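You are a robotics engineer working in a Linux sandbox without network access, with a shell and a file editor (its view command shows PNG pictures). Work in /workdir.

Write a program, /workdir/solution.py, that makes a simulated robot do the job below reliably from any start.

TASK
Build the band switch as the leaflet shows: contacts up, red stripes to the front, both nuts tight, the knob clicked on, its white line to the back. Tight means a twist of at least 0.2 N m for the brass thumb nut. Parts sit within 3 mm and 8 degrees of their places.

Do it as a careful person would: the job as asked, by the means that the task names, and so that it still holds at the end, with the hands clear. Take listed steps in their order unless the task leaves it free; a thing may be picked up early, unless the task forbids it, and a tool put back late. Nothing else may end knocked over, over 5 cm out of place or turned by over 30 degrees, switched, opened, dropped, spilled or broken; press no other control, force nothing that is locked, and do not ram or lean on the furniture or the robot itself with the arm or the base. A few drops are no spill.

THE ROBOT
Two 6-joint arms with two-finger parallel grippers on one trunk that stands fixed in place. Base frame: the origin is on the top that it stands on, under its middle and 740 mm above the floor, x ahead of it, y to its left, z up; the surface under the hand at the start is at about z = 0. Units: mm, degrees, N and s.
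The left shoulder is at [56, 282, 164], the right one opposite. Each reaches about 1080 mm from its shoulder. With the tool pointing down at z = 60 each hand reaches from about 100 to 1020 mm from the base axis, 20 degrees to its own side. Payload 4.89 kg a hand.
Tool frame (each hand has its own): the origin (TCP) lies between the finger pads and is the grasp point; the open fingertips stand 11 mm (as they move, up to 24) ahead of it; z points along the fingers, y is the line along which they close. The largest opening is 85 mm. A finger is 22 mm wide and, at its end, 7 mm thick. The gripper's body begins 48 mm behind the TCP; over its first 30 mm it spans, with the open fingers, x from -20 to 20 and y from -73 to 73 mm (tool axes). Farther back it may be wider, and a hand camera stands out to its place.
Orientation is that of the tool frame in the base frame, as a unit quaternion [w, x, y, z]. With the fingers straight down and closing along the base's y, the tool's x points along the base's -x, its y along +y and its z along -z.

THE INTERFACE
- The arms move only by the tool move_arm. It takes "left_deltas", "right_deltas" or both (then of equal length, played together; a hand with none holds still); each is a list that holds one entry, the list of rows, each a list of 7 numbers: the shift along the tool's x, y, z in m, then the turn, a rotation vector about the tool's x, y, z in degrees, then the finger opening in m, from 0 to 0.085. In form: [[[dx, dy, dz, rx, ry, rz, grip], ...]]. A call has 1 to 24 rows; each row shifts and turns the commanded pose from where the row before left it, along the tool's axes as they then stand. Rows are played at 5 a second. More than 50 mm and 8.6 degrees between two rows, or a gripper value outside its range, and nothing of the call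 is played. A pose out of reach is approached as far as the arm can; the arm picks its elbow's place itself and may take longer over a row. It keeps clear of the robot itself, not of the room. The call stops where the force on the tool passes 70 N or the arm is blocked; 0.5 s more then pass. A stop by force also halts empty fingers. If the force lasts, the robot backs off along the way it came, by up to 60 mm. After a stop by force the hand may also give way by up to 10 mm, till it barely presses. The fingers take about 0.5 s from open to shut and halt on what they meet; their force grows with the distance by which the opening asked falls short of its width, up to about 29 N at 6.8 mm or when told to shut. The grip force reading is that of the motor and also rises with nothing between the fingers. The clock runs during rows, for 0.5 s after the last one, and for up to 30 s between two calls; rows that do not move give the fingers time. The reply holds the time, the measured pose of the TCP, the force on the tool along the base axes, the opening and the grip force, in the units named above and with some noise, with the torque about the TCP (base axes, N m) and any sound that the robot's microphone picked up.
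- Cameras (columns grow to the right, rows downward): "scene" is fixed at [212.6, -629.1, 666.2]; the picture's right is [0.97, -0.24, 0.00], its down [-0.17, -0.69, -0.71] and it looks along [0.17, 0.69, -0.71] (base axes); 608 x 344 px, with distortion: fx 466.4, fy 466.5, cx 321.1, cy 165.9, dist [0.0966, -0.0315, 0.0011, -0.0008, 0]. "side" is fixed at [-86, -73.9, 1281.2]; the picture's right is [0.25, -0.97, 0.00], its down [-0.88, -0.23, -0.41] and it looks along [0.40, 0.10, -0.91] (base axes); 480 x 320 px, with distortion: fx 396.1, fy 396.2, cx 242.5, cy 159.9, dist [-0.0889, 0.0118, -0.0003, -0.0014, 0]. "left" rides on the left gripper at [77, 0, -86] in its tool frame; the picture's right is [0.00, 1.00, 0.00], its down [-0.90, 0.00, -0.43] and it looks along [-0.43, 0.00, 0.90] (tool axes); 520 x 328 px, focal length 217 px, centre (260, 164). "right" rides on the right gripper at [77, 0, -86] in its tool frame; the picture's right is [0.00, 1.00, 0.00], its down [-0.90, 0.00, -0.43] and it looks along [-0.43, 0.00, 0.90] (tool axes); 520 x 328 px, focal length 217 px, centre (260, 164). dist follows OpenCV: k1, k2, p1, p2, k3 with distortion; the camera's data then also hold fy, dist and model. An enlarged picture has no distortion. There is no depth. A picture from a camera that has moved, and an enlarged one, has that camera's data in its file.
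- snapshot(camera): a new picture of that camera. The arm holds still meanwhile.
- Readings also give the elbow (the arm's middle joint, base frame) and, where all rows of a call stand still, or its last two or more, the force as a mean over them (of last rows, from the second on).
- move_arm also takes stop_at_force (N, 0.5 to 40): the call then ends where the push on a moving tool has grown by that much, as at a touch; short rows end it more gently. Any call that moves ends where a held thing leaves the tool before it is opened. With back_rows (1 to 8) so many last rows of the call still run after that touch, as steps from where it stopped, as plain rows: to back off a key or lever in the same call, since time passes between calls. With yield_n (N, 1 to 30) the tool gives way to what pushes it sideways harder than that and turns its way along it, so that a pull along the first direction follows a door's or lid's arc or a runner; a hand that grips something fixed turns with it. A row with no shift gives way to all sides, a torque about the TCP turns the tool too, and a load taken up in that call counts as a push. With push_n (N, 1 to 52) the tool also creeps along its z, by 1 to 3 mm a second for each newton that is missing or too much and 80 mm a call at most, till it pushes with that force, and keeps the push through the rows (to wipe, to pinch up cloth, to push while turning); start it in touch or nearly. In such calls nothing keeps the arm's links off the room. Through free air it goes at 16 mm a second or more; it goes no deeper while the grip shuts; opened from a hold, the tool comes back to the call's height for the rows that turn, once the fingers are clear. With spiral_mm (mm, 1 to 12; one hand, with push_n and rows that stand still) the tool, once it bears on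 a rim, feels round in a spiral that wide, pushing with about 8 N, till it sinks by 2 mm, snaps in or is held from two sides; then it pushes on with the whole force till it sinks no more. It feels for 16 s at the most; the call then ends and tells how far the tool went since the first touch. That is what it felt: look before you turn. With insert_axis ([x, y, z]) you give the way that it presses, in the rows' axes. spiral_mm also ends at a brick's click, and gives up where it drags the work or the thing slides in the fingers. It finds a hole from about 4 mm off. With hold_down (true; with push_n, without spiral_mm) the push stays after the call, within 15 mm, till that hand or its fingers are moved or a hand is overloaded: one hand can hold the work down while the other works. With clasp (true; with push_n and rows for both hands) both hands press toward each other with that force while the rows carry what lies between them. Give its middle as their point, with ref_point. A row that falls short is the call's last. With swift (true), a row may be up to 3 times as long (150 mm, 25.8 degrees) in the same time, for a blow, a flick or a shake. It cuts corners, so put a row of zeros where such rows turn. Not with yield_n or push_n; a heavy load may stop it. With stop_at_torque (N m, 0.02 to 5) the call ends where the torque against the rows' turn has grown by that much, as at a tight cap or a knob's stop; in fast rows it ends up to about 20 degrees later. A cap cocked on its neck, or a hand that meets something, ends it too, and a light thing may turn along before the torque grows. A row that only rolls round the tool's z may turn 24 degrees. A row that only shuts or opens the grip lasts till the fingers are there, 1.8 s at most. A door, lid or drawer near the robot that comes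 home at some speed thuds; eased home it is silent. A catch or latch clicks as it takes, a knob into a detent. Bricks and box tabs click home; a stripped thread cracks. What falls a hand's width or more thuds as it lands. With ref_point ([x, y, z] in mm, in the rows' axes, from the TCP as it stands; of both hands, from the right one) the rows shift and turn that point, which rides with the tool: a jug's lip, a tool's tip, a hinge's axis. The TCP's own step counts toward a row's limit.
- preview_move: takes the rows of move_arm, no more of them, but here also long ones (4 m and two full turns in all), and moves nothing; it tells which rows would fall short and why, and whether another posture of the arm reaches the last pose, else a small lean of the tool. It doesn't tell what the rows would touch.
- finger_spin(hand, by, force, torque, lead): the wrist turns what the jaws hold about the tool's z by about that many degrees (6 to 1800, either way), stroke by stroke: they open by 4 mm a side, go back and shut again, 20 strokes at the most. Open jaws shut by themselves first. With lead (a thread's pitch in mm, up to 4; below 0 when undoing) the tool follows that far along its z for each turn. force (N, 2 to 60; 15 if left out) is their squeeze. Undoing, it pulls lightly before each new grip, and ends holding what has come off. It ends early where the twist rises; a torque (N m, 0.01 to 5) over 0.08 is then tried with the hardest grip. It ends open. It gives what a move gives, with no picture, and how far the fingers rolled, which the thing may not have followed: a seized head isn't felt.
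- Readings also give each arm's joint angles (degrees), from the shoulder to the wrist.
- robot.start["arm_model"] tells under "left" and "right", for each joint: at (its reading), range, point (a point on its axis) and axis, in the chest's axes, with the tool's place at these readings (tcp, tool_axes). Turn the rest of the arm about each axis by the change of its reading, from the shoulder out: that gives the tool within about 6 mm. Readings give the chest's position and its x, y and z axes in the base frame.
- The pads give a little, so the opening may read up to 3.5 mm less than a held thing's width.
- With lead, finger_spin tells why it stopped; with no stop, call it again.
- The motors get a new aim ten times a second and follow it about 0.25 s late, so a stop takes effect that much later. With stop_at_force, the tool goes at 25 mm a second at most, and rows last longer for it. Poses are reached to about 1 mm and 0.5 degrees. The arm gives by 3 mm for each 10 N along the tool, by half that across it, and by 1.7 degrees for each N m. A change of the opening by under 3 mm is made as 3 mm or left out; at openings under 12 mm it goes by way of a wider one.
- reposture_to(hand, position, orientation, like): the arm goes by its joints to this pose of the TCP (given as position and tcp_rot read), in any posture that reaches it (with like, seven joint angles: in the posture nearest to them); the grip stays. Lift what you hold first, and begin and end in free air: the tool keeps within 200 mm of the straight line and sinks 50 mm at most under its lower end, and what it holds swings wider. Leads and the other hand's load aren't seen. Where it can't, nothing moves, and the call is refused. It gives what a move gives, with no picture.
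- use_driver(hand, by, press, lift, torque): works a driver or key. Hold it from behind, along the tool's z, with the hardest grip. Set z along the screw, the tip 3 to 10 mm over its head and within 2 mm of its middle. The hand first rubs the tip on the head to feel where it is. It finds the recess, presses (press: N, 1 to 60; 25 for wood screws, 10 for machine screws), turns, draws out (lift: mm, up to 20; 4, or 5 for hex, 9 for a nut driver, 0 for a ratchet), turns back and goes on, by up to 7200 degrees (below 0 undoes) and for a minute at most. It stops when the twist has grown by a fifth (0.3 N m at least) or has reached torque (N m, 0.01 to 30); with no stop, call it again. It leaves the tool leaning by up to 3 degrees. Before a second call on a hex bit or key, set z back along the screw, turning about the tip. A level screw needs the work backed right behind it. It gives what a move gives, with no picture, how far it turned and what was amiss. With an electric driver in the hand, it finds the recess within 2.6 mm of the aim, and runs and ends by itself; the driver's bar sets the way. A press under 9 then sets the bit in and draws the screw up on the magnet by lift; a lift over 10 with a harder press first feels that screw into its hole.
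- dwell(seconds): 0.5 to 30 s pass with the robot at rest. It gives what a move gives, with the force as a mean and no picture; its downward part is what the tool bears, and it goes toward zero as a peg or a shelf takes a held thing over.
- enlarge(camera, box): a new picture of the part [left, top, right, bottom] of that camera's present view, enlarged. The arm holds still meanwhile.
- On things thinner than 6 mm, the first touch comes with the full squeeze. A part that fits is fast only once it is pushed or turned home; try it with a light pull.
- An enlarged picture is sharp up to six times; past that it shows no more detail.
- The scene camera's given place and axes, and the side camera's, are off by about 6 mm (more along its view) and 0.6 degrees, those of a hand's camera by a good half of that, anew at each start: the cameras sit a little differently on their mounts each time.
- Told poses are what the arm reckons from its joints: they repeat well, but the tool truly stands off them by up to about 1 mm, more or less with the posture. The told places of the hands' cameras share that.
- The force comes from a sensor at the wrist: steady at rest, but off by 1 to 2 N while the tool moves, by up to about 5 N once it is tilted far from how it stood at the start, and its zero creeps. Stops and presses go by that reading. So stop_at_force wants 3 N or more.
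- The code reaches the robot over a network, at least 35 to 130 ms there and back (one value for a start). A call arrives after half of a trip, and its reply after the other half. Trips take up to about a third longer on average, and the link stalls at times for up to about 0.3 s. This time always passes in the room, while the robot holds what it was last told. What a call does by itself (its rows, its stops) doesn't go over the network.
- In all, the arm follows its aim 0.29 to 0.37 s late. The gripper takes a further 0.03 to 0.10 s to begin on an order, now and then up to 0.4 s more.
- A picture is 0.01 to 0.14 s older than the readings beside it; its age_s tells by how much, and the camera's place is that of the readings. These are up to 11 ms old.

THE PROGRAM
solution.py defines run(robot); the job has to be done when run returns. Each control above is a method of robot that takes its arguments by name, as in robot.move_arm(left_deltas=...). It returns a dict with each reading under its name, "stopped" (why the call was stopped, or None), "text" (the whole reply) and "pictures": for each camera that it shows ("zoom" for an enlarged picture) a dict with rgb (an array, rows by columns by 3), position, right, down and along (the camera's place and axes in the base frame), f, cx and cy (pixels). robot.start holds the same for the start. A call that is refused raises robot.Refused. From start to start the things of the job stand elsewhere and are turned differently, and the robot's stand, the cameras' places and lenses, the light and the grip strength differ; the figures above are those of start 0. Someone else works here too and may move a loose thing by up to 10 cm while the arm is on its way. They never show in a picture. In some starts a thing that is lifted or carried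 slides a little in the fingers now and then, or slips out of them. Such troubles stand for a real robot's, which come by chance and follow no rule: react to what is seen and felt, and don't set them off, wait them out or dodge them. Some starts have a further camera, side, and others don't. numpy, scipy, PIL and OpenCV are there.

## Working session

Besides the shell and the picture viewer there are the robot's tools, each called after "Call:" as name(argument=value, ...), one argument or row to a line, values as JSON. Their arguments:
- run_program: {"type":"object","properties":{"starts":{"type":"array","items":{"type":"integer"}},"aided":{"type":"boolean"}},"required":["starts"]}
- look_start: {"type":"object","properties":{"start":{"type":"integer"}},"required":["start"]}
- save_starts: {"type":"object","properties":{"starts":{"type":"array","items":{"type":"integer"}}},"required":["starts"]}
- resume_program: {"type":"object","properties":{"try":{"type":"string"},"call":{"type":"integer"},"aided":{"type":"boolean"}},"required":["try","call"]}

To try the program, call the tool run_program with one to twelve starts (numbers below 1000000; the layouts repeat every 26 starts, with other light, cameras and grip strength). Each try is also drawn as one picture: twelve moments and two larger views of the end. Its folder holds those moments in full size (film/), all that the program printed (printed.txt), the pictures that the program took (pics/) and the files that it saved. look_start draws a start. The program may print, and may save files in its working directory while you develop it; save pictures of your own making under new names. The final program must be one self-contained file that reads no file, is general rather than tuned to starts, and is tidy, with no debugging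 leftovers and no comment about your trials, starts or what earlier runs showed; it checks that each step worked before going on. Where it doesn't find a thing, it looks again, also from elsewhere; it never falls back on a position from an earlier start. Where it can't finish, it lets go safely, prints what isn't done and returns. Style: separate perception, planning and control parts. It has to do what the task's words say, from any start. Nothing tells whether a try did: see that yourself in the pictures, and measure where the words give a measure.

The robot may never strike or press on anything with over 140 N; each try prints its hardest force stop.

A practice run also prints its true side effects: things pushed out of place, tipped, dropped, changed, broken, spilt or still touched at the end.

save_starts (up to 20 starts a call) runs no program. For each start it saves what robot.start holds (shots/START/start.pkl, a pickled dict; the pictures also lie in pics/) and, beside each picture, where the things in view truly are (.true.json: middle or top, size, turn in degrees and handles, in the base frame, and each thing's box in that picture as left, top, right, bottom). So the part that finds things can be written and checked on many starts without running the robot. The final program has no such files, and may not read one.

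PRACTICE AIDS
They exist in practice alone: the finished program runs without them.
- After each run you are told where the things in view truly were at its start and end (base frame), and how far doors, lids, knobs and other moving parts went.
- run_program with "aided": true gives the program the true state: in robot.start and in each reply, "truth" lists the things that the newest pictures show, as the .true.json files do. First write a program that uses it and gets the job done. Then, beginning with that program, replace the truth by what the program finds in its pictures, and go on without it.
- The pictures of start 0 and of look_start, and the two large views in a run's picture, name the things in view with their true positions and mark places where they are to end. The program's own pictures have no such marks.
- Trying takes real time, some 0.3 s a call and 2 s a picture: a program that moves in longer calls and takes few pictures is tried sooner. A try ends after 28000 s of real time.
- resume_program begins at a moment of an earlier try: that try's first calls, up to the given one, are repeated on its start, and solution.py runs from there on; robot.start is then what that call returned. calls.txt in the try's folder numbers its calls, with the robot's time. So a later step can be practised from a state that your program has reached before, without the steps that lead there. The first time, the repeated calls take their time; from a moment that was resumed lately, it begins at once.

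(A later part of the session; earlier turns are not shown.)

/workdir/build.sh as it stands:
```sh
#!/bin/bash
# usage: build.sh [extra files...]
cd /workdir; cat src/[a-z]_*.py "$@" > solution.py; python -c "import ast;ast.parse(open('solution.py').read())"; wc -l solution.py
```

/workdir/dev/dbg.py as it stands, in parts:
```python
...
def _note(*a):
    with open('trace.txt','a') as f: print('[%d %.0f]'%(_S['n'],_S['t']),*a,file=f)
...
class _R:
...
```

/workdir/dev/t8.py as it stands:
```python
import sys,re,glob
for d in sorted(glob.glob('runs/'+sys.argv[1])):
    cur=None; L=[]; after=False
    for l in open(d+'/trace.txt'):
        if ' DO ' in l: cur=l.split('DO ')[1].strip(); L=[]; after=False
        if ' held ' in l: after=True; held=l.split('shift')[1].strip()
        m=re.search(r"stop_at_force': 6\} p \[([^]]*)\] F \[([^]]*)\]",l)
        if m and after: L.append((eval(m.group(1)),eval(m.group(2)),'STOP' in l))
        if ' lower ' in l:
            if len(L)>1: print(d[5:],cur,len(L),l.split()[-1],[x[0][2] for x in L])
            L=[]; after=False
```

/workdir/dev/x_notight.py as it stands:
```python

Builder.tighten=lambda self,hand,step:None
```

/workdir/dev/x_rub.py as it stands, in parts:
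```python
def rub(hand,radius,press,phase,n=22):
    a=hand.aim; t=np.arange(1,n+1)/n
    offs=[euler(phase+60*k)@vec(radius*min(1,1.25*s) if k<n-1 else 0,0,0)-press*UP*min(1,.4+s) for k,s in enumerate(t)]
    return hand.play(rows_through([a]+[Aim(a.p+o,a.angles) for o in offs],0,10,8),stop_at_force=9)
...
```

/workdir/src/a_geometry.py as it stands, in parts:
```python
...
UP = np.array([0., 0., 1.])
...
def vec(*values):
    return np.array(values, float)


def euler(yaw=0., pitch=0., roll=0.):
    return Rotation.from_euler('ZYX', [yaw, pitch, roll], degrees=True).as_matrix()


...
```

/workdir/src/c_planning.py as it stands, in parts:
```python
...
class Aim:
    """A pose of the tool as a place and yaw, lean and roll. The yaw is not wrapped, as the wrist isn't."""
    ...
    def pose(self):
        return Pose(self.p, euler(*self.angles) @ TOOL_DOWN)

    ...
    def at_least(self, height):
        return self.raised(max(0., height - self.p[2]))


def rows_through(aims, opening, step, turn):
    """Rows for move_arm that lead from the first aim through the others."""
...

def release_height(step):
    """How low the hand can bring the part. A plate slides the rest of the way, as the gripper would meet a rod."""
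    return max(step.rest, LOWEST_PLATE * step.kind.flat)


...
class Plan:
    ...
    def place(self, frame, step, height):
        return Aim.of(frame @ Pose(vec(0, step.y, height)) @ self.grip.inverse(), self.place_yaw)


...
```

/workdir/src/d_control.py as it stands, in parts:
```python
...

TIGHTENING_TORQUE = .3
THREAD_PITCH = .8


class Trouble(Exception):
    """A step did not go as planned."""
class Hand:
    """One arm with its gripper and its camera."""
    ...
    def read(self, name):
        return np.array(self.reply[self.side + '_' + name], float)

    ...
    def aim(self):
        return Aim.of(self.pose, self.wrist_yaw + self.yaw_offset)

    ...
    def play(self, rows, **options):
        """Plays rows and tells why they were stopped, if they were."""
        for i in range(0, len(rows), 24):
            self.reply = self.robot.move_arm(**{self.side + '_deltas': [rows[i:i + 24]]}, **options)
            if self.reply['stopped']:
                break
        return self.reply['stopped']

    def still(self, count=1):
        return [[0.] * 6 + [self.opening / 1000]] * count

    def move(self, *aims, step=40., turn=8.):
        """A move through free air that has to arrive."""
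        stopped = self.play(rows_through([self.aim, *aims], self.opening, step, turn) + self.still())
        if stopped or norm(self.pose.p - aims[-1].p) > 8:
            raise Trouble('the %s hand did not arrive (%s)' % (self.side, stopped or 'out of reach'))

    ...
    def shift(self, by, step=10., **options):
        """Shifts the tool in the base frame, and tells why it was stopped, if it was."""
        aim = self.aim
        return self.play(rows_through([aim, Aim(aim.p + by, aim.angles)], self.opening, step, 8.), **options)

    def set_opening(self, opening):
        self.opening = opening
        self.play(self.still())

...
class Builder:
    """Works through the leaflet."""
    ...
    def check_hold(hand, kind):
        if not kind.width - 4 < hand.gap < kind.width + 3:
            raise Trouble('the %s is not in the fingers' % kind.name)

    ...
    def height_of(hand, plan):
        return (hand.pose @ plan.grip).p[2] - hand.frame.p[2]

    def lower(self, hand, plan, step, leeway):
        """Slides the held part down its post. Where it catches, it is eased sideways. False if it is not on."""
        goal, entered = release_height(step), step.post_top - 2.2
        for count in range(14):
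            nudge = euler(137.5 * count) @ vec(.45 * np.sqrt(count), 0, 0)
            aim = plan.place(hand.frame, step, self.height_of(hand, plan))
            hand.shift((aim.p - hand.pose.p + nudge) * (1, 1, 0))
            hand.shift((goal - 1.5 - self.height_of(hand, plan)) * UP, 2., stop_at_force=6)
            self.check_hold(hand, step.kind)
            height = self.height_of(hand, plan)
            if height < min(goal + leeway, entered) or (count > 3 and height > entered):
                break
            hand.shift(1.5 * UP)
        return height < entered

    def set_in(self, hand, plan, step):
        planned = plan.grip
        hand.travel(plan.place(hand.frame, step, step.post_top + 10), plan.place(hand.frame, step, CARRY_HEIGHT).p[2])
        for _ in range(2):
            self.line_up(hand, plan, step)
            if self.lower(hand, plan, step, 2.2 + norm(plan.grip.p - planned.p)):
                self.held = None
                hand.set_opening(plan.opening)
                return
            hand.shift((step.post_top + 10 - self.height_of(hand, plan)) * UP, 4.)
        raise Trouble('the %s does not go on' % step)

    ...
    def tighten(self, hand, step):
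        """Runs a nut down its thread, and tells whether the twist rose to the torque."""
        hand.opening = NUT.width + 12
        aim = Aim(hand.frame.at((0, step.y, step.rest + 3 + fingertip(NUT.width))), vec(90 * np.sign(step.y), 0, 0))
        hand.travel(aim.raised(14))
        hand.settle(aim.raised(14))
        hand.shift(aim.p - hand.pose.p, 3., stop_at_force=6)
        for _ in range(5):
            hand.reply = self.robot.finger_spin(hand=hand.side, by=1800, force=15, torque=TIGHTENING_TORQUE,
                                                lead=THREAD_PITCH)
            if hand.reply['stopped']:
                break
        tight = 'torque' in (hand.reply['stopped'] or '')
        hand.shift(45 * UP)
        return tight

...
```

Call:
resume_program(
  try="020_start111",
  call=310,
  aided=true,
)

```text
start 111: the program ran to its end; ended at 1055 s after 379 calls; force stops 0; side effects: band spacerr is still touched; picture: runs/024_start111/film.png
truly, at the start (base frame, mm): white wafer middle [251.0, 261.0, 21.0], turned -104.0 degrees; brown wafer middle [166.0, 283.0, 21.0], turned -104.0 degrees; blue dial plate middle [337.0, 239.0, 20.0], turned -104.0 degrees; long white spacer middle [423.0, -114.0, 18.0], turned -91.0 degrees; short brass spacer middle [422.0, -164.0, 15.0], turned -91.0 degrees; long white spacer middle [421.0, -214.0, 18.0], turned -91.0 degrees; long white spacer middle [368.0, -113.0, 18.0], turned -91.0 degrees; short brass spacer middle [367.0, -163.0, 15.0], turned -91.0 degrees; long white spacer middle [367.0, -213.0, 18.0], turned -91.0 degrees; brass thumb nut middle [203.0, -24.0, 7.0], turned -118.0 degrees; brass thumb nut middle [265.0, -106.0, 7.0], turned -120.0 degrees; pointer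 knob middle [284.0, -169.0, 11.0], turned -98.0 degrees; leaflet middle [624.0, 52.0, 133.0], turned -90.0 degrees; peg board middle [395.0, -163.0, 9.0], turned -91.0 degrees; switch part carton middle [670.0, 520.0, 35.0], turned -85.0 degrees; switch frame middle [300.0, 50.0, 55.0], turned -90.0 degrees
truly, at the end (base frame, mm): white wafer middle [301.0, 49.0, 30.0], turned -90.0 degrees; brown wafer middle [301.0, 49.0, 55.0], turned -90.0 degrees; blue dial plate middle [337.0, 239.0, 20.0], turned -104.0 degrees; long white spacer middle [422.0, -214.0, 18.0], turned -91.0 degrees; long white spacer middle [300.0, 9.0, 79.0], turned -91.0 degrees; brass thumb nut middle [203.0, -24.0, 7.0], turned -118.0 degrees; brass thumb nut middle [265.0, -106.0, 7.0], turned -120.0 degrees; pointer knob middle [284.0, -169.0, 11.0], turned -98.0 degrees; switch frame middle [300.0, 50.0, 55.0], turned -90.0 degrees; peg board middle [395.0, -163.0, 9.0], turned -91.0 degrees; wafer rest middle [251.0, 261.0, 9.0], turned -104.0 degrees; leaflet middle [624.0, 52.0, 133.0], turned -90.0 degrees
A [0.24 0.58] [96] 4s [ 0.  -0.3] [2.9 0.  1.2]
A [ 0.23 -0.91] [104, 98] 7s [-0.7  0. ] [ 2.4 -0.2  1.4]
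A [0.63 0.31] [104, 96] 7s [0.1 0.3] [ 2.4 -0.2  1.6]
A [-0.38  0.41] [104, 104, 96] 10s [-0.4 -0.4] [2.2 0.1 1.5]
A [0.26 0.21] [104, 104, 104, 104, 96] 17s [-0.6  0.1] [2.7 0.3 1.5]
A [0.02 0.38] [117, 116, 97] 10s [-0.2 -0.1] [ 2.4 -0.1  1.7]
A [-0.52 -0.11] [96] 4s [-0.8  0. ] [ 2.3 -0.2  1.8]
A [-0.34  0.42] [96] 4s [-0.5  0. ] [2.2 0.1 1.9]
A [ 0.03 -0.2 ] [96] 4s [-0.1 -0.3] [2.1 0.2 1.6]
A [-0.55 -0.18] [96] 4s [ 0.3 -0.4] [2.1 0.1 2.2]
A [ 0.01 -0.19] [104, 96] 7s [-0.5 -0.1] [2.6 0.1 1.9]
A [0.91 0.7 ] [116, 104, 104, 104, 104, 104, 104, 104, 105, 104, 104, 104] 39s [0.9 1.3] [ 1.2 -1.3  0.5]
A [-1.9  -1.32] [117, 117, 117, 104, 104, 104, 104, 104, 98] 30s [-1.3 -0.8] [2.3 0.1 2.2]
A [-0.12 -0.3 ] [104, 96] 8s [-0.9  0.2] [2.4 0.  2. ]
B [0.24 0.58] [116, 104, 97] 17s [0.2 0.3] [2.6 0.2 1.7]
B [ 0.23 -0.91] [117, 104, 97] 18s [ 0.3 -0.4] [2.5 0.1 1.8]
B [0.63 0.31] [116, 104, 97] 18s [0.4 0.3] [2.  0.1 1.8]
B [-0.38  0.41] [97] 3s [-0.3  0.6] [2.7 0.  1.8]
B [0.26 0.21] [104, 96] 10s [0.4 0.5] [2.7 0.3 2. ]
B [0.02 0.38] [97] 3s [0.1 0.5] [2.5 0.4 1.7]
B [-0.52 -0.11] [104, 96] 10s [ 0.  -0.2] [2.2 0.2 2.2]
B [-0.34  0.42] [97] 3s [-0.6  0.3] [2.1 0.5 1.4]
B [ 0.03 -0.2 ] [104, 97] 10s [-0.1 -1.3] [2.2 0.1 2. ]
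B [-0.55 -0.18] [97] 3s [-0.2 -1. ] [2.1 0.4 1.6]
B [ 0.01 -0.19] [116, 97] 10s [-0.6 -0.5] [2.3 0.3 1.7]
B [0.91 0.7 ] [104, 96] 10s [0.6 0.8] [1.9 0.5 2.4]
B [-1.9  -1.32] [117, 117, 117, 98] 25s [-1.6 -0.7] [2.9 0.3 1.8]
B [-0.12 -0.3 ] [104, 97] 10s [-0.3 -0.1] [2.2 0.6 1.8]
C [0.24 0.58] [104, 97] 10s [0.  0.6] [2.4 0.  0.8]
C [ 0.23 -0.91] [104, 97] 10s [ 0.7 -0.6] [1.8 0.3 1.7]
C [0.63 0.31] [117, 104, 98] 17s [ 0.8 -0.1] [0.9 0.  1.5]
C [-0.38  0.41] [104, 96] 10s [-0.5  0.1] [2.7 0.3 1. ]
C [0.26 0.21] [97] 3s [-0.7  0.3] [ 2.6 -0.1  1.7]
C [0.02 0.38] [97] 3s [ 0.3 -0.1] [ 2.2 -0.2  1.7]
C [-0.52 -0.11] [97] 3s [-0.4  0.3] [2.3 0.  1.1]
C [-0.34  0.42] [96] 3s [0.  0.4] [ 2.4 -0.2  1.6]
C [ 0.03 -0.2 ] [104, 96] 10s [ 0.  -0.4] [2.8 0.  1.4]
C [-0.55 -0.18] [97] 3s [-0.1 -0.6] [2.1 0.  1.3]
C [ 0.01 -0.19] [97] 3s [-0.5 -0.3] [2.4 0.3 1.4]
C [0.91 0.7 ] [117, 104, 97] 18s [0.5 0.5] [ 1.5 -0.1  1.4]
C [-1.9  -1.32] [104, 97] 10s [-1.8 -1.3] [2.3 0.  1.3]
C [-0.12 -0.3 ] [117, 97] 10s [-0.2 -1.1] [2.7 0.5 1.5]
```

```bash
cd /workdir; cat > dev/x_tq2.py <<'E'

def run(robot):
    robot=_R(robot)
    hand=Hand(robot,'right'); hand.opening=0
    def yaw():
        t=robot.snapshot(camera='right')['truth']
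        return [(x['yaw'],x['centre'][2]) for x in t if ('nut' in x['name'] and x['centre'][2]>50) or 'frame' in x['name']]
    print(yaw())
    hand.set_opening(0); hand.play(hand.still(3)); z=hand.read('ft_torque')[2]
    print('shut',z,hand.gap,hand.read('gripper_force'),yaw())
    for k in range(16):
        hand.play([[0,0,0,0,0,1.5,0]]+hand.still(1)); a=hand.read('ft_torque')[2]; hand.play(hand.still(3))
        print(k,a,hand.read('ft_torque')[2],hand.gap,'%.1f'%hand.aim.angles[0],yaw())
E
./build.sh dev/dbg.py dev/x_tq2.py
```

```text
1269 solution.py
```

Call:
resume_program(
  try="020_start101",
  call=371,
  aided=true,
)

```text
start 101: the program ran to its end; ended at 723 s after 52 calls; force stops 0; side effects: band nut r is still touched; picture: runs/025_start101/film.png
truly, at the start (base frame, mm): white wafer middle [274.0, 248.0, 21.0], turned -68.0 degrees; brown wafer middle [192.0, 216.0, 21.0], turned -68.0 degrees; blue dial plate middle [356.0, 281.0, 20.0], turned -68.0 degrees; long white spacer middle [430.0, -138.0, 18.0], turned -72.0 degrees; short brass spacer middle [446.0, -185.0, 15.0], turned -72.0 degrees; long white spacer middle [461.0, -232.0, 18.0], turned -72.0 degrees; long white spacer middle [378.0, -155.0, 18.0], turned -72.0 degrees; short brass spacer middle [393.0, -202.0, 15.0], turned -72.0 degrees; long white spacer middle [409.0, -250.0, 18.0], turned -72.0 degrees; brass thumb nut middle [218.0, 36.0, 7.0], turned -79.0 degrees; brass thumb nut middle [210.0, -36.0, 7.0], turned -57.0 degrees; pointer knob middle [232.0, -154.0, 11.0], turned -97.0 degrees; leaflet middle [626.0, 40.0, 133.0], turned -90.0 degrees; peg board middle [419.0, -194.0, 9.0], turned -72.0 degrees; wafer rest middle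 [274.0, 248.0, 9.0], turned -68.0 degrees; switch frame middle [300.0, 50.0, 55.0], turned -90.0 degrees
truly, at the end (base frame, mm): white wafer middle [300.0, 50.0, 30.0], turned -90.0 degrees; brown wafer middle [301.0, 50.0, 55.0], turned -91.0 degrees; blue dial plate middle [301.0, 51.0, 79.0], turned -91.0 degrees; long white spacer middle [301.0, 90.0, 43.0], turned -71.0 degrees; short brass spacer middle [300.0, 10.0, 21.0], turned -71.0 degrees; long white spacer middle [300.0, 10.0, 43.0], turned -70.0 degrees; long white spacer middle [300.0, 11.0, 68.0], turned -71.0 degrees; short brass spacer middle [301.0, 90.0, 21.0], turned -71.0 degrees; long white spacer middle [301.0, 90.0, 68.0], turned -69.0 degrees; brass thumb nut middle [218.0, 36.0, 7.0], turned -79.0 degrees; brass thumb nut middle [300.0, 10.0, 87.0], turned -136.0 degrees; pointer knob middle [232.0, -154.0, 11.0], turned -97.0 degrees; switch frame middle [300.0, 50.0, 55.0], turned -91.0 degrees; peg board middle [420.0, -194.0, 9.0], turned -72.0 degrees; wafer rest middle [274.0, 248.0, 9.0], turned -68.0 degrees; leaflet middle [626.0, 40.0, 133.0], turned -90.0 degrees
[(-116.0, 87.0), (-89.0, 55.0)]
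shut 0.02 23.7 43.8 [(-116.0, 87.0), (-90.0, 55.0)]
0 0.15 0.12 23.7 41.3 [(-117.0, 87.0), (-90.0, 55.0)]
1 0.21 0.13 23.7 40.0 [(-118.0, 87.0), (-91.0, 55.0)]
2 0.29 0.16 23.7 38.6 [(-118.0, 87.0), (-91.0, 55.0)]
3 0.34 0.17 23.7 36.8 [(-119.0, 87.0), (-91.0, 55.0)]
4 0.35 0.19 23.7 35.5 [(-121.0, 87.0), (-91.0, 55.0)]
5 0.4 0.19 24.0 34.1 [(-122.0, 87.0), (-91.0, 55.0)]
6 0.41 0.22 24.0 32.4 [(-123.0, 87.0), (-91.0, 55.0)]
7 0.38 0.21 24.0 31.2 [(-125.0, 87.0), (-91.0, 55.0)]
8 0.39 0.23 24.0 29.5 [(-126.0, 87.0), (-91.0, 55.0)]
9 0.47 0.24 24.0 28.0 [(-128.0, 87.0), (-91.0, 55.0)]
10 0.51 0.25 24.0 26.5 [(-129.0, 87.0), (-91.0, 55.0)]
11 0.51 0.27 24.0 25.0 [(-130.0, 87.0), (-91.0, 55.0)]
12 0.5 0.29 24.0 23.7 [(-132.0, 87.0), (-91.0, 55.0)]
13 0.45 0.26 24.0 22.0 [(-133.0, 87.0), (-91.0, 55.0)]
14 0.52 0.28 24.0 20.7 [(-134.0, 87.0), (-91.0, 55.0)]
15 0.52 0.29 24.0 19.1 [(-136.0, 87.0), (-91.0, 55.0)]
```

```bash
cd /workdir; cat > dev/x_tq2.py <<'E'

def run(robot):
    robot=_R(robot)
    hand=Hand(robot,'right'); hand.opening=0
    def yaw():
        t=robot.snapshot(camera='right')['truth']
        return [x['yaw'] for x in t if ('nut' in x['name'] and x['centre'][2]>50) or 'frame' in x['name']]
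    print(yaw())
    hand.set_opening(0); hand.play(hand.still(3)); z=hand.read('ft_torque')[2]
    print('shut',z,hand.gap,hand.read('gripper_force'),yaw())
    def turn(rows):
        hand.play([[0,0,0,0,0,r,0] for r in rows]); a=[float(hand.read('ft_torque')[2])]
        for t in (.5,.5,1,2,4,8):
            hand.reply=robot.dwell(seconds=t); a.append(float(hand.read('ft_torque')[2]))
        print(rows,a,hand.gap,hand.read('gripper_force'),'%.1f'%hand.aim.angles[0],yaw())
    turn([1]*4); turn([.25]*12); turn([4]); turn([-1]*4); turn([-1]*4); turn([-2]*4); turn([-2]*4); turn([-2]*4);turn([-2]*4)
E
./build.sh dev/dbg.py dev/x_tq2.py
```

```text
1272 solution.py
```

Call:
resume_program(
  try="020_start101",
  call=371,
  aided=true,
)

```text
start 101: the program ran to its end; ended at 872 s after 76 calls; force stops 0; side effects: band nut r is still touched; picture: runs/026_start101/film.png
truly, at the start (base frame, mm): white wafer middle [274.0, 248.0, 21.0], turned -68.0 degrees; brown wafer middle [192.0, 216.0, 21.0], turned -68.0 degrees; blue dial plate middle [356.0, 281.0, 20.0], turned -68.0 degrees; long white spacer middle [430.0, -138.0, 18.0], turned -72.0 degrees; short brass spacer middle [446.0, -185.0, 15.0], turned -72.0 degrees; long white spacer middle [461.0, -232.0, 18.0], turned -72.0 degrees; long white spacer middle [378.0, -155.0, 18.0], turned -72.0 degrees; short brass spacer middle [393.0, -202.0, 15.0], turned -72.0 degrees; long white spacer middle [409.0, -250.0, 18.0], turned -72.0 degrees; brass thumb nut middle [218.0, 36.0, 7.0], turned -79.0 degrees; brass thumb nut middle [210.0, -36.0, 7.0], turned -57.0 degrees; pointer knob middle [232.0, -154.0, 11.0], turned -97.0 degrees; leaflet middle [626.0, 40.0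, 133.0], turned -90.0 degrees; peg board middle [419.0, -194.0, 9.0], turned -72.0 degrees; wafer rest middle [274.0, 248.0, 9.0], turned -68.0 degrees; switch frame middle [300.0, 50.0, 55.0], turned -90.0 degrees
truly, at the end (base frame, mm): white wafer middle [300.0, 50.0, 30.0], turned -89.0 degrees; brown wafer middle [300.0, 51.0, 55.0], turned -89.0 degrees; blue dial plate middle [300.0, 51.0, 79.0], turned -89.0 degrees; short brass spacer middle [300.0, 10.0, 21.0], turned -70.0 degrees; long white spacer middle [301.0, 10.0, 43.0], turned -69.0 degrees; long white spacer middle [300.0, 11.0, 68.0], turned -68.0 degrees; brass thumb nut middle [218.0, 36.0, 7.0], turned -79.0 degrees; brass thumb nut middle [300.0, 10.0, 87.0], turned -87.0 degrees; pointer knob middle [232.0, -154.0, 11.0], turned -97.0 degrees; switch frame middle [300.0, 50.0, 55.0], turned -89.0 degrees; peg board middle [420.0, -194.0, 9.0], turned -72.0 degrees; wafer rest middle [274.0, 248.0, 9.0], turned -68.0 degrees; leaflet middle [626.0, 40.0, 133.0], turned -90.0 degrees
[-116.0, -89.0]
shut 0.01 23.7 43.8 [-116.0, -90.0]
[1, 1, 1, 1] [0.33, 0.17, 0.13, 0.11, 0.11, 0.1, 0.08] 23.7 43.3 38.8 [-118.0, -91.0]
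[0.25, 0.25, 0.25, 0.25, 0.25, 0.25, 0.25, 0.25, 0.25, 0.25, 0.25, 0.25] [0.4, 0.22, 0.16, 0.13, 0.13, 0.13, 0.12] 23.7 43.7 35.6 [-120.0, -91.0]
[4] [0.46, 0.25, 0.16, 0.13, 0.12, 0.11, 0.1] 24.0 43.2 31.8 [-124.0, -91.0]
[-1, -1, -1, -1] [-0.22, -0.1, -0.06, -0.04, -0.04, -0.03, -0.02] 23.7 44.6 35.5 [-122.0, -90.0]
[-1, -1, -1, -1] [-0.28, -0.11, -0.04, -0.03, -0.03, -0.02, -0.03] 23.7 43.5 39.4 [-119.0, -89.0]
[-2, -2, -2, -2] [-0.28, -0.11, -0.06, -0.06, -0.05, -0.02, -0.01] 23.7 43.9 47.5 [-111.0, -90.0]
[-2, -2, -2, -2] [-0.15, -0.04, -0.03, -0.02, -0.03, -0.02, -0.02] 23.7 43.4 55.5 [-103.0, -89.0]
[-2, -2, -2, -2] [-0.17, -0.09, -0.06, -0.04, -0.02, -0.01, -0.01] 23.7 43.7 63.5 [-95.0, -90.0]
[-2, -2, -2, -2] [-0.11, -0.04, -0.03, -0.03, -0.01, -0.02, -0.02] 23.7 43.3 71.6 [-87.0, -89.0]
```

```bash
cd /workdir; python - <<'E'
import re
p='src/d_control.py'; s=open(p).read()
s=s.replace("""TIGHTENING_TORQUE = .3
THREAD_PITCH = .8
""","""LEAST_TORQUE, FULL_TORQUE = .24, .36
THREAD_PITCH = .8
""")
s=s.replace('''    def set_opening(self, opening):
''','''    def rub(self, centre):
        """Circles about centre under a light push, so that a part that has caught on a rim drops in."""
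        angles = self.aim.angles
        self.shift((centre - self.pose.p) * (1, 1, 0))
        self.play(rows_through([self.aim, *rubbing_aims(Aim(centre, angles))], self.opening, 10., 8.), stop_at_force=9)

    def twist(self, by, torque):
        """Turns a nut on, and tells whether the twist rose to the torque."""
        self.reply = self.robot.finger_spin(hand=self.side, by=by, force=15, torque=torque, lead=THREAD_PITCH)
        return 'torque' in (self.reply['stopped'] or '')

    def set_opening(self, opening):
''')
a=s.index("    def lower(self"); b=s.index("    def set_in(self")
s=s[:a]+'''    def lower(self, hand, plan, step, leeway):
        """Slides the held part down its post, and rubs it past the tip and the thread's end. False if it is stuck."""
        goal, entered = release_height(step), step.post_top - 2.2
        for count in range(9):
            hand.shift((goal - 1.5 - self.height_of(hand, plan)) * UP, 2., stop_at_force=6)
            self.check_hold(hand, step.kind)
            height = self.height_of(hand, plan)
            if height < min(goal + leeway + count, entered):
                return True
            if height > entered:
                centre = plan.place(hand.frame, step, height).p + euler(137.5 * count) @ vec(1.3 * (count > 0), 0, 0)
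            else:
                centre = hand.pose.p
            hand.rub(centre)
        return False

'''+s[b:]
a=s.index("        for _ in range(5):\n            hand.reply = self.robot.finger_spin"); b=s.index("        hand.shift(45 * UP)")
s=s[:a]+'''        tight = any(hand.twist(1800, LEAST_TORQUE) for _ in range(3))
        if tight:
            hand.twist(24, FULL_TORQUE)
'''+s[b:]
s=s.replace('''"""Runs a nut down its thread, and tells whether the twist rose to the torque."""''','''"""Runs a nut down its thread, and tells whether it got tight. A last twist goes as far as the grip holds."""''')
open(p,'w').write(s)
p='src/c_planning.py'; s=open(p).read()
s=s.replace('''def release_height(step):''','''def rubbing_aims(centre, radius=1.1, press=1.1, count=22):
    """A spiral out from centre and a step back to it, pressed down by a little more at each step."""
    shares = np.arange(1, count) / count
    offsets = [euler(60 * count * t) @ vec(radius * min(1, 1.25 * t), 0, -press * min(1, .4 + t)) for t in shares]
    return [Aim(centre.p + offset, centre.angles) for offset in (*offsets, -press * UP)]


def release_height(step):''')
open(p,'w').write(s)
E
sed -i 's/^Builder.tighten=.*/Builder.fasten=(lambda f: lambda self,hand,step: None if step.kind is NUT else f(self,hand,step))(Builder.fasten)/' dev/x_notight.py; cat dev/x_notight.py; ./build.sh dev/dbg.py
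```

```text
Builder.fasten=(lambda f: lambda self,hand,step: None if step.kind is NUT else f(self,hand,step))(Builder.fasten)
1272 solution.py
```

```bash
cd /workdir; cat > dev/x_drop.py <<'E'

DROP_P={'spacer':.45,'other':.0}; DROP_HIGH=0.
_tk=Builder.take
def _take(self,hand,plan,part):
    _tk(self,hand,plan,part)
    if not hasattr(self,'rng'): self.rng=np.random.default_rng(int(abs(self.robot.start['pictures']['scene']['rgb'].sum()))); self.dropped=set()
    k=len(self.todo)
    if k in self.dropped or part.kind.upright: return
    self.dropped.add(k)
    if self.rng.random()<DROP_P['spacer' if 'spacer' in part.kind.name else 'other']:
        h=self.rng.uniform(0,30)
        if self.rng.random()<DROP_HIGH:
            a=hand.aim.at_least(140); hand.move(a); hand.move(Aim(a.p+(self.frame.p-a.p)*(1,1,0)*self.rng.uniform(0,.7),a.angles)); h=-1
        else: hand.shift(h*UP)
        hand.set_opening(part.kind.width+5); hand.play(hand.still(3)); hand.set_opening(0)
        _note('DROPPED',part.kind.name,'%.0f'%h); print('DROPPED',part.kind.name,'%.0f'%h)
        raise Trouble('dropped')
Builder.take=_take
E
./build.sh dev/dbg.py dev/x_notight.py dev/x_drop.py
```

```text
1292 solution.py
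```

Call:
run_program(
  starts=[130,131,132,133,134,135,136,137],
  aided=true,
)

```text
start 130: the program ran to its end; ended at 564 s after 389 calls; force stops 0; side effects: none; picture: runs/027_start130/film.png
truly, at the start (base frame, mm): white wafer middle [337.0, 236.0, 21.0], turned -72.0 degrees; brown wafer middle [253.0, 209.0, 21.0], turned -72.0 degrees; blue dial plate middle [421.0, 262.0, 20.0], turned -72.0 degrees; long white spacer middle [428.0, -124.0, 18.0], turned -74.0 degrees; short brass spacer middle [441.0, -172.0, 15.0], turned -74.0 degrees; long white spacer middle [454.0, -220.0, 18.0], turned -74.0 degrees; long white spacer middle [375.0, -139.0, 18.0], turned -74.0 degrees; short brass spacer middle [388.0, -187.0, 15.0], turned -74.0 degrees; long white spacer middle [401.0, -235.0, 18.0], turned -74.0 degrees; brass thumb nut middle [408.0, -52.0, 7.0], turned -73.0 degrees; brass thumb nut middle [220.0, -93.0, 7.0], turned -88.0 degrees; pointer knob middle [222.0, -163.0, 11.0], turned -104.0 degrees; leaflet middle [634.0, 50.0, 133.0], turned -90.0 degrees; switch part carton middle [670.0, 520.0, 35.0], turned -85.0 degrees; peg board middle [414.0, -180.0, 9.0], turned -74.0 degrees; wafer rest middle [337.0, 236.0, 9.0], turned -72.0 degrees
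truly, at the end (base frame, mm): white wafer middle [301.0, 51.0, 30.0], turned -90.0 degrees; brown wafer middle [300.0, 50.0, 55.0], turned -90.0 degrees; blue dial plate middle [301.0, 50.0, 79.0], turned -90.0 degrees; long white spacer middle [301.0, 10.0, 68.0], turned -69.0 degrees; short brass spacer middle [300.0, 10.0, 21.0], turned -70.0 degrees; long white spacer middle [301.0, 11.0, 43.0], turned -62.0 degrees; long white spacer middle [301.0, 90.0, 43.0], turned -72.0 degrees; long white spacer middle [301.0, 90.0, 68.0], turned -72.0 degrees; brass thumb nut middle [300.0, 10.0, 92.0], turned -67.0 degrees; brass thumb nut middle [300.0, 90.0, 92.0], turned -104.0 degrees; pointer knob middle [300.0, 50.0, 98.0], turned -91.0 degrees; peg board middle [414.0, -179.0, 9.0], turned -74.0 degrees
DROPPED long white spacer 5
Looking again: dropped.
The band switch is built.

start 131: the program ran to its end; ended at 615 s after 417 calls; force stops 0; side effects: none; picture: runs/027_start131/film.png
truly, at the start (base frame, mm): white wafer middle [255.0, 213.0, 21.0], turned -70.0 degrees; brown wafer middle [172.0, 183.0, 21.0], turned -70.0 degrees; blue dial plate middle [338.0, 244.0, 20.0], turned -70.0 degrees; long white spacer middle [460.0, -125.0, 18.0], turned -104.0 degrees; short brass spacer middle [448.0, -173.0, 15.0], turned -104.0 degrees; long white spacer middle [437.0, -222.0, 18.0], turned -104.0 degrees; long white spacer middle [407.0, -112.0, 18.0], turned -104.0 degrees; short brass spacer middle [395.0, -160.0, 15.0], turned -104.0 degrees; long white spacer middle [383.0, -209.0, 18.0], turned -104.0 degrees; brass thumb nut middle [287.0, -99.0, 7.0], turned -108.0 degrees; brass thumb nut middle [179.0,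 -119.0, 7.0], turned -94.0 degrees; pointer knob middle [314.0, -180.0, 11.0], turned -94.0 degrees; leaflet middle [634.0, 50.0, 133.0], turned -90.0 degrees; switch part carton middle [670.0, 520.0, 35.0], turned -85.0 degrees
truly, at the end (base frame, mm): white wafer middle [300.0, 50.0, 30.0], turned -90.0 degrees; brown wafer middle [300.0, 51.0, 55.0], turned -91.0 degrees; blue dial plate middle [300.0, 50.0, 79.0], turned -90.0 degrees; long white spacer middle [300.0, 10.0, 43.0], turned -106.0 degrees; short brass spacer middle [300.0, 11.0, 21.0], turned -118.0 degrees; long white spacer middle [300.0, 11.0, 68.0], turned -120.0 degrees; brass thumb nut middle [300.0, 11.0, 92.0], turned -112.0 degrees; brass thumb nut middle [300.0, 91.0, 92.0], turned -94.0 degrees; pointer knob middle [300.0, 51.0, 98.0], turned -90.0 degrees; peg board middle [422.0, -167.0, 9.0], turned -104.0 degrees
DROPPED short brass spacer 5
Looking again: dropped.
DROPPED long white spacer 17
Looking again: dropped.
DROPPED long white spacer 17
Looking again: dropped.
The band switch is built.

start 132: the program ran to its end; ended at 527 s after 360 calls; force stops 0; side effects: none; picture: runs/027_start132/film.png
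truly, at the start (base frame, mm): white wafer middle [330.0, 276.0, 21.0], turned -104.0 degrees; brown wafer middle [244.0, 296.0, 21.0], turned -104.0 degrees; blue dial plate middle [416.0, 255.0, 20.0], turned -104.0 degrees; long white spacer middle [445.0, -58.0, 18.0], turned -73.0 degrees; short brass spacer middle [460.0, -106.0, 15.0], turned -73.0 degrees; long white spacer middle [475.0, -154.0, 18.0], turned -73.0 degrees; long white spacer middle [392.0, -75.0, 18.0], turned -73.0 degrees; short brass spacer middle [407.0, -122.0, 15.0], turned -73.0 degrees; long white spacer middle [422.0, -170.0, 18.0], turned -73.0 degrees; brass thumb nut middle [275.0, -70.0, 7.0], turned -94.0 degrees; brass thumb nut middle [212.0, -166.0, 7.0], turned -96.0 degrees; pointer knob middle [292.0, -220.0, 11.0], turned -78.0 degrees; leaflet middle [634.0, 50.0, 133.0], turned -90.0 degrees; wafer rest middle [330.0, 276.0, 9.0], turned -104.0 degrees; switch part carton middle [670.0, 520.0, 35.0], turned -85.0 degrees; peg board middle [434.0, -114.0, 9.0], turned -73.0 degrees
truly, at the end (base frame, mm): white wafer middle [300.0, 49.0, 30.0], turned -91.0 degrees; brown wafer middle [301.0, 50.0, 55.0], turned -90.0 degrees; blue dial plate middle [301.0, 50.0, 79.0], turned -91.0 degrees; long white spacer middle [301.0, 90.0, 43.0], turned -71.0 degrees; short brass spacer middle [301.0, 10.0, 21.0], turned -68.0 degrees; long white spacer middle [301.0, 10.0, 43.0], turned -73.0 degrees; long white spacer middle [300.0, 10.0, 68.0], turned -43.0 degrees; brass thumb nut middle [300.0, 10.0, 92.0], turned -101.0 degrees; brass thumb nut middle [300.0, 90.0, 92.0], turned -96.0 degrees; pointer knob middle [300.0, 50.0, 98.0], turned -91.0 degrees; peg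 board middle [434.0, -114.0, 9.0], turned -73.0 degrees
DROPPED short brass spacer 11
Looking again: dropped.
The band switch is built.

start 133: the program ran to its end; ended at 487 s after 308 calls; force stops 0; side effects: none; picture: runs/027_start133/film.png
truly, at the start (base frame, mm): white wafer middle [260.0, 225.0, 21.0], turned -109.0 degrees; brown wafer middle [177.0, 254.0, 21.0], turned -109.0 degrees; blue dial plate middle [344.0, 196.0, 20.0], turned -109.0 degrees; long white spacer middle [437.0, -88.0, 18.0], turned -88.0 degrees; short brass spacer middle [438.0, -138.0, 15.0], turned -88.0 degrees; long white spacer middle [440.0, -188.0, 18.0], turned -88.0 degrees; long white spacer middle [382.0, -90.0, 18.0], turned -88.0 degrees; short brass spacer middle [383.0, -140.0, 15.0], turned -88.0 degrees; long white spacer middle [385.0, -190.0, 18.0], turned -88.0 degrees; brass thumb nut middle [205.0, -6.0, 7.0], turned -54.0 degrees; brass thumb nut middle [252.0, -154.0, 7.0], turned -105.0 degrees; pointer knob middle [319.0, -244.0, 11.0], turned -111.0 degrees; leaflet middle [623.0, 3.0, 133.0], turned -90.0 degrees; peg board middle [411.0, -139.0, 9.0], turned -88.0 degrees; switch part carton middle [670.0, 520.0, 35.0], turned -85.0 degrees
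truly, at the end (base frame, mm): white wafer middle [300.0, 51.0, 30.0], turned -91.0 degrees; brown wafer middle [300.0, 50.0, 55.0], turned -90.0 degrees; blue dial plate middle [344.0, 196.0, 20.0], turned -109.0 degrees; long white spacer middle [301.0, 90.0, 43.0], turned -88.0 degrees; short brass spacer middle [301.0, 10.0, 21.0], turned -112.0 degrees; long white spacer middle [301.0, 10.0, 43.0], turned -88.0 degrees; long white spacer middle [368.0, -86.0, 14.0], turned -88.0 degrees; short brass spacer middle [301.0, 90.0, 21.0], turned -22.0 degrees; long white spacer middle [301.0, 10.0, 68.0], turned -88.0 degrees; brass thumb nut middle [205.0, -6.0, 7.0], turned -54.0 degrees; brass thumb nut middle [252.0, -154.0, 7.0], turned -105.0 degrees; pointer knob middle [319.0, -244.0, 11.0], turned -111.0 degrees; peg board middle [411.0, -139.0, 9.0], turned -88.0 degrees
DROPPED short brass spacer 10
Looking again: dropped.
DROPPED long white spacer 22
Looking again: dropped.
Stopped: the long white spacer is out of reach. Not done: long white spacer on the left rod, dial plate, thumb nut on the right rod, thumb nut on the left rod, knob.

start 134: the program ran to its end; ended at 612 s after 411 calls; force stops 0; side effects: none; picture: runs/027_start134/film.png
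truly, at the start (base frame, mm): white wafer middle [283.0, 285.0, 21.0], turned -97.0 degrees; brown wafer middle [196.0, 295.0, 21.0], turned -97.0 degrees; blue dial plate middle [371.0, 275.0, 20.0], turned -97.0 degrees; long white spacer middle [429.0, -149.0, 18.0], turned -81.0 degrees; short brass spacer middle [438.0, -198.0, 15.0], turned -81.0 degrees; long white spacer middle [446.0, -248.0, 18.0], turned -81.0 degrees; long white spacer middle [375.0, -158.0, 18.0], turned -81.0 degrees; short brass spacer middle [383.0, -207.0, 15.0], turned -81.0 degrees; long white spacer middle [391.0, -257.0, 18.0], turned -81.0 degrees; brass thumb nut middle [218.0, -65.0, 7.0], turned -113.0 degrees; brass thumb nut middle [421.0, -87.0, 7.0], turned -123.0 degrees; pointer knob middle [279.0, -187.0, 11.0], turned -81.0 degrees; leaflet middle [623.0, 8.0, 133.0], turned -90.0 degrees; peg board middle [410.0, -203.0, 9.0], turned -81.0 degrees; switch frame middle [300.0, 50.0, 55.0], turned -90.0 degrees; wafer rest middle [283.0, 285.0, 9.0], turned -97.0 degrees
truly, at the end (base frame, mm): white wafer middle [300.0, 50.0, 30.0], turned -90.0 degrees; brown wafer middle [300.0, 50.0, 55.0], turned -90.0 degrees; blue dial plate middle [299.0, 51.0, 79.0], turned -90.0 degrees; long white spacer middle [300.0, 11.0, 43.0], turned -79.0 degrees; short brass spacer middle [300.0, 11.0, 21.0], turned -78.0 degrees; long white spacer middle [300.0, 91.0, 43.0], turned -66.0 degrees; long white spacer middle [300.0, 90.0, 68.0], turned -33.0 degrees; short brass spacer middle [300.0, 91.0, 21.0], turned -81.0 degrees; long white spacer middle [300.0, 11.0, 68.0], turned -79.0 degrees; brass thumb nut middle [300.0, 91.0, 92.0], turned -128.0 degrees; brass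 thumb nut middle [300.0, 11.0, 92.0], turned -120.0 degrees; pointer knob middle [300.0, 51.0, 98.0], turned -91.0 degrees; peg board middle [411.0, -203.0, 9.0], turned -81.0 degrees
DROPPED long white spacer 29
Looking again: dropped.
DROPPED long white spacer 4
Looking again: dropped.
The band switch is built.

start 135: the program ran to its end; ended at 624 s after 403 calls; force stops 0; side effects: none; picture: runs/027_start135/film.png
truly, at the start (base frame, mm): white wafer middle [295.0, 273.0, 21.0], turned -80.0 degrees; brown wafer middle [209.0, 257.0, 21.0], turned -80.0 degrees; blue dial plate middle [382.0, 289.0, 20.0], turned -80.0 degrees; long white spacer middle [482.0, -161.0, 18.0], turned -115.0 degrees; short brass spacer middle [460.0, -207.0, 15.0], turned -115.0 degrees; long white spacer middle [439.0, -252.0, 18.0], turned -115.0 degrees; long white spacer middle [432.0, -138.0, 18.0], turned -115.0 degrees; short brass spacer middle [411.0, -183.0, 15.0], turned -115.0 degrees; long white spacer middle [389.0, -228.0, 18.0], turned -115.0 degrees; brass thumb nut middle [214.0, -109.0, 7.0], turned -90.0 degrees; brass thumb nut middle [281.0, -82.0, 7.0], turned -99.0 degrees; pointer knob middle [301.0, -160.0, 11.0], turned -94.0 degrees; leaflet middle [629.0, 41.0, 133.0], turned -89.0 degrees; peg board middle [435.0, -195.0, 9.0], turned -115.0 degrees; switch frame middle [300.0, 50.0, 55.0], turned -90.0 degrees; wafer rest middle [295.0, 273.0, 9.0], turned -80.0 degrees
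truly, at the end (base frame, mm): white wafer middle [301.0, 50.0, 30.0], turned -90.0 degrees; brown wafer middle [300.0, 51.0, 55.0], turned -90.0 degrees; blue dial plate middle [301.0, 51.0, 79.0], turned -90.0 degrees; long white spacer middle [301.0, 11.0, 43.0], turned 71.0 degrees; short brass spacer middle [301.0, 11.0, 21.0], turned -113.0 degrees; long white spacer middle [300.0, 11.0, 68.0], turned -114.0 degrees; long white spacer middle [301.0, 90.0, 43.0], turned -114.0 degrees; short brass spacer middle [301.0, 90.0, 21.0], turned -115.0 degrees; long white spacer middle [301.0, 90.0, 68.0], turned -110.0 degrees; brass thumb nut middle [301.0, 91.0, 92.0], turned -113.0 degrees; brass thumb nut middle [301.0, 11.0, 92.0], turned -99.0 degrees; pointer knob middle [301.0, 51.0, 98.0], turned -90.0 degrees; peg board middle [435.0, -195.0, 9.0], turned -115.0 degrees
DROPPED long white spacer 1
Looking again: dropped.
DROPPED long white spacer 1
Looking again: dropped.
The band switch is built.

start 136: the program ran to its end; ended at 666 s after 482 calls; force stops 0; side effects: none; picture: runs/027_start136/film.png
truly, at the start (base frame, mm): white wafer middle [309.0, 304.0, 21.0], turned -123.0 degrees; brown wafer middle [235.0, 351.0, 21.0], turned -123.0 degrees; blue dial plate middle [383.0, 256.0, 20.0], turned -123.0 degrees; long white spacer middle [457.0, -106.0, 18.0], turned -101.0 degrees; short brass spacer middle [447.0, -155.0, 15.0], turned -101.0 degrees; long white spacer middle [437.0, -204.0, 18.0], turned -101.0 degrees; long white spacer middle [403.0, -95.0, 18.0], turned -101.0 degrees; short brass spacer middle [393.0, -144.0, 15.0], turned -101.0 degrees; long white spacer middle [384.0, -193.0,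 18.0], turned -101.0 degrees; brass thumb nut middle [318.0, -85.0, 7.0], turned -96.0 degrees; brass thumb nut middle [233.0, -71.0, 7.0], turned -73.0 degrees; pointer knob middle [248.0, -171.0, 11.0], turned -54.0 degrees; leaflet middle [628.0, 50.0, 133.0], turned -90.0 degrees; wafer rest middle [309.0, 304.0, 9.0], turned -123.0 degrees; peg board middle [420.0, -149.0, 9.0], turned -101.0 degrees; switch frame middle [300.0, 50.0, 55.0], turned -90.0 degrees
truly, at the end (base frame, mm): white wafer middle [299.0, 50.0, 30.0], turned -90.0 degrees; brown wafer middle [299.0, 50.0, 55.0], turned -90.0 degrees; blue dial plate middle [299.0, 49.0, 79.0], turned -90.0 degrees; long white spacer middle [300.0, 10.0, 43.0], turned -113.0 degrees; short brass spacer middle [299.0, 90.0, 21.0], turned -113.0 degrees; long white spacer middle [300.0, 89.0, 68.0], turned -158.0 degrees; long white spacer middle [300.0, 10.0, 68.0], turned -114.0 degrees; short brass spacer middle [300.0, 10.0, 21.0], turned -104.0 degrees; brass thumb nut middle [300.0, 10.0, 92.0], turned -96.0 degrees; brass thumb nut middle [300.0, 90.0, 92.0], turned -104.0 degrees; pointer knob middle [300.0, 50.0, 98.0], turned -90.0 degrees; peg board middle [420.0, -149.0, 9.0], turned -101.0 degrees
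DROPPED short brass spacer 24
Looking again: dropped.
DROPPED long white spacer 17
Looking again: dropped.
DROPPED long white spacer 16
Looking again: dropped.
DROPPED long white spacer 13
Looking again: dropped.
The band switch is built.

start 137: the program ran to its end; ended at 574 s after 388 calls; force stops 0; side effects: none; picture: runs/027_start137/film.png
truly, at the start (base frame, mm): white wafer middle [251.0, 261.0, 21.0], turned -104.0 degrees; brown wafer middle [166.0, 283.0, 21.0], turned -104.0 degrees; blue dial plate middle [337.0, 239.0, 20.0], turned -104.0 degrees; long white spacer middle [423.0, -114.0, 18.0], turned -91.0 degrees; short brass spacer middle [422.0, -164.0, 15.0], turned -91.0 degrees; long white spacer middle [421.0, -214.0, 18.0], turned -91.0 degrees; long white spacer middle [368.0, -113.0, 18.0], turned -91.0 degrees; short brass spacer middle [367.0, -163.0, 15.0], turned -91.0 degrees; long white spacer middle [367.0, -213.0, 18.0], turned -91.0 degrees; brass thumb nut middle [203.0, -24.0, 7.0], turned -118.0 degrees; brass thumb nut middle [265.0, -106.0, 7.0], turned -120.0 degrees; pointer knob middle [284.0, -169.0, 11.0], turned -98.0 degrees; leaflet middle [624.0, 52.0, 133.0], turned -90.0 degrees; peg board middle [395.0, -163.0, 9.0], turned -91.0 degrees; switch frame middle [300.0, 50.0, 55.0], turned -90.0 degrees; wafer rest middle [251.0, 261.0, 9.0], turned -104.0 degrees
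truly, at the end (base frame, mm): white wafer middle [301.0, 51.0, 30.0], turned -90.0 degrees; brown wafer middle [300.0, 50.0, 55.0], turned -90.0 degrees; blue dial plate middle [301.0, 51.0, 79.0], turned -90.0 degrees; long white spacer middle [301.0, 90.0, 43.0], turned -91.0 degrees; short brass spacer middle [301.0, 90.0, 21.0], turned -92.0 degrees; long white spacer middle [301.0, 10.0, 43.0], turned -91.0 degrees; long white spacer middle [301.0, 91.0, 68.0], turned 64.0 degrees; short brass spacer middle [301.0, 11.0, 21.0], turned -91.0 degrees; long white spacer middle [301.0, 11.0, 68.0], turned -92.0 degrees; brass thumb nut middle [301.0, 11.0, 92.0], turned -114.0 degrees; brass thumb nut middle [301.0, 91.0, 92.0], turned -156.0 degrees; pointer knob middle [301.0, 51.0, 98.0], turned -92.0 degrees; peg board middle [395.0, -163.0, 9.0], turned -91.0 degrees
DROPPED long white spacer 13
Looking again: dropped.
The band switch is built.
```

```bash
cd /workdir; for r in 027_start13{0..7}; do echo == $r; awk '/DROPPED/{f=1} / DO /{f=0} f' runs/$r/trace.txt | grep -E "DROPPED|choose|close|TROUBLE|lower|preview" | sed 's/  */ /g' | cut -c1-170 | awk '/preview/{n++; next} {if(n)print "   previews short:",n; n=0; print}'; done; python dev/t8.py '027*' 2>&1 | awk '{print}' | grep -v " 2 True" 
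```

```text
== 027_start130
[149 209] DROPPED long white spacer 5
[163 217] choose (<right take -90 place -90 cost 0.7 lean 35>, <long white spacer [ 454.92 -220.26 8. ] yaw 0.0 tilt 0.0 q0.92>)
[167 232] close v30 <long white spacer [ 454.59 -219.99 8. ] yaw 0.0 tilt 0.0 q0.82> [-0.33 0.27 0. ]
[182 260] lower True
== 027_start131
[79 96] DROPPED short brass spacer 5
[93 104] choose (<right take -90 place -90 cost 0.7 lean 35>, <short brass spacer [ 448.23 -172.26 8. ] yaw 0.0 tilt 0.0 q0.88>)
[97 122] close v18 <short brass spacer [ 448.65 -172.68 8. ] yaw 0.0 tilt 0.0 q0.90> [ 0.42 -0.43 0. ]
[113 154] lower True
[201 296] DROPPED long white spacer 17
[215 304] choose (<right take 90 place 90 cost 0.5 lean 35>, <long white spacer [ 436.55 -221.03 8. ] yaw 0.0 tilt 0.0 q0.77>)
[219 320] close v38 <long white spacer [ 436.25 -222.06 8. ] yaw 0.0 tilt 0.0 q0.96> [-0.3 -1.04 0. ]
[228 338] lower True
[288 432] DROPPED long white spacer 17
[302 440] choose (<right take 90 place 90 cost 0.6 lean 35>, <long white spacer [ 406.48 -111.11 8. ] yaw 0.0 tilt 0.0 q0.71>)
[306 453] close v54 <long white spacer [ 406.23 -112.18 8. ] yaw 0.0 tilt 0.0 q0.95> [-0.25 -1.07 0. ]
[319 478] lower True
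== 027_start132
[80 95] DROPPED short brass spacer 11
[94 104] choose (<right take -90 place -90 cost 0.6 lean 35>, <short brass spacer [ 459.85 -106.41 8. ] yaw 0.0 tilt 0.0 q0.93>)
[98 122] close v18 <short brass spacer [ 459.44 -105.91 8. ] yaw 0.0 tilt 0.0 q0.86> [-0.41 0.5 0. ]
[110 144] lower True
== 027_start133
[80 101] DROPPED short brass spacer 10
[94 110] choose (<right take -75 place -90 cost 0.9 lean 35>, <short brass spacer [ 438.21 -138.63 8. ] yaw 0.0 tilt 0.0 q0.91>)
[98 128] close v18 <short brass spacer [ 438.07 -138.57 8. ] yaw 0.0 tilt 0.0 q0.86> [-0.14 0.07 0. ]
[109 151] lower True
[293 470] DROPPED long white spacer 22
[306 479] TROUBLE in choose the long white spacer is out of reach
[306 479] TROUBLE in do the long white spacer is out of reach
== 027_start134
[173 259] DROPPED long white spacer 29
[187 267] choose (<right take 90 place 90 cost 0.3 lean 35>, <long white spacer [ 445.41 -247.83 8. ] yaw 0.0 tilt 0.0 q0.87>)
[191 282] close v35 <long white spacer [ 445.16 -247.68 8. ] yaw 0.0 tilt 0.0 q0.98> [-0.25 0.15 0. ]
[202 304] lower True
[241 366] DROPPED long white spacer 4
[255 375] choose (<right take -90 place -90 cost 0.9 lean 35>, <long white spacer [ 391.73 -257.04 8. ] yaw 0.0 tilt 0.0 q0.82>)
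[259 388] close v47 <long white spacer [ 391.52 -257.07 8. ] yaw 0.0 tilt 0.0 q0.94> [-0.21 -0.03 0. ]
[271 407] lower True
== 027_start135
[149 225] DROPPED long white spacer 1
[168 245] choose (<right take -90 place -90 cost 0.8 lean 35>, <long white spacer [440.81 -79.27 0. ] yaw 0.0 tilt 0.0 q0.87>)
[172 261] close v31 <long white spacer [440.88 -79.17 0. ] yaw 0.0 tilt 0.0 q0.91> [0.07 0.1 0. ]
[182 280] lower True
[272 429] DROPPED long white spacer 1
[290 446] choose (<right take 90 place 90 cost 0.4 lean 35>, <long white spacer [ 320.85 -239.44 0. ] yaw 0.0 tilt 0.0 q0.81>)
[294 460] close v51 <long white spacer [ 320.43 -239.15 0. ] yaw 0.0 tilt 0.0 q0.96> [-0.41 0.29 0. ]
[304 478] lower True
== 027_start136
[101 128] DROPPED short brass spacer 24
[115 136] choose (<right take 90 place 90 cost 0.3 lean 35>, <short brass spacer [ 447.01 -154.07 8. ] yaw 0.0 tilt 0.0 q0.87>)
[119 154] close v22 <short brass spacer [ 446.69 -154.28 8. ] yaw 0.0 tilt 0.0 q0.88> [-0.32 -0.22 0. ]
[130 175] lower True
[168 236] DROPPED long white spacer 17
[182 245] choose (<right take -90 place -90 cost 0.7 lean 35>, <long white spacer [ 456.59 -104.96 8. ] yaw 0.0 tilt 0.0 q0.88>)
[186 259] close v34 <long white spacer [ 457.15 -105.7 8. ] yaw 0.0 tilt 0.0 q0.84> [ 0.57 -0.74 0. ]
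[197 282] lower True
[217 309] DROPPED long white spacer 16
[231 317] choose (<right take 90 place 90 cost 0.3 lean 35>, <long white spacer [ 383.73 -192.69 8. ] yaw 0.0 tilt 0.0 q0.87>)
[235 333] close v42 <long white spacer [ 383.39 -192.76 8. ] yaw 0.0 tilt 0.0 q0.85> [-0.34 -0.08 0. ]
[248 359] lower True
[307 424] DROPPED long white spacer 13
[321 432] choose (<right take -90 place -90 cost 0.8 lean 35>, <long white spacer [402.46 -94.78 8. ] yaw 0.0 tilt 0.0 q0.84>)
[325 444] close v54 <long white spacer [403.02 -95.27 8. ] yaw 0.0 tilt 0.0 q0.85> [ 0.56 -0.49 0. ]
[335 460] lower True
== 027_start137
[239 365] DROPPED long white spacer 13
[253 373] choose (<right take 82 place 90 cost 12.2 lean 45>, <fallen long white spacer [ 367.62 -126.38 8. ] yaw 172.3 tilt 0.0 q0.61>)
[255 383] close v45 <fallen long white spacer [ 367.19 -125.66 8. ] yaw 170.6 tilt 0.0 q0.95> [-0.43 0.72 0. ]
[279 410] choose (<right take 90 place 90 cost 0.2 lean 35>, <long white spacer [401.47 -35.84 0. ] yaw 0.0 tilt 0.0 q0.91>)
[283 422] close v49 <long white spacer [401.09 -35.45 0. ] yaw 0.0 tilt 0.0 q0.90> [-0.38 0.39 0. ]
[294 440] lower True
027_start130 short brass spacer on the right rod 3 True [104.8, 56.8, 42.0]
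027_start131 short brass spacer on the right rod 3 True [105.2, 57.3, 41.9]
027_start133 short brass spacer on the left rod 3 True [104.2, 55.6, 41.3]
027_start137 short brass spacer on the left rod 3 True [104.9, 56.9, 42.0]
```

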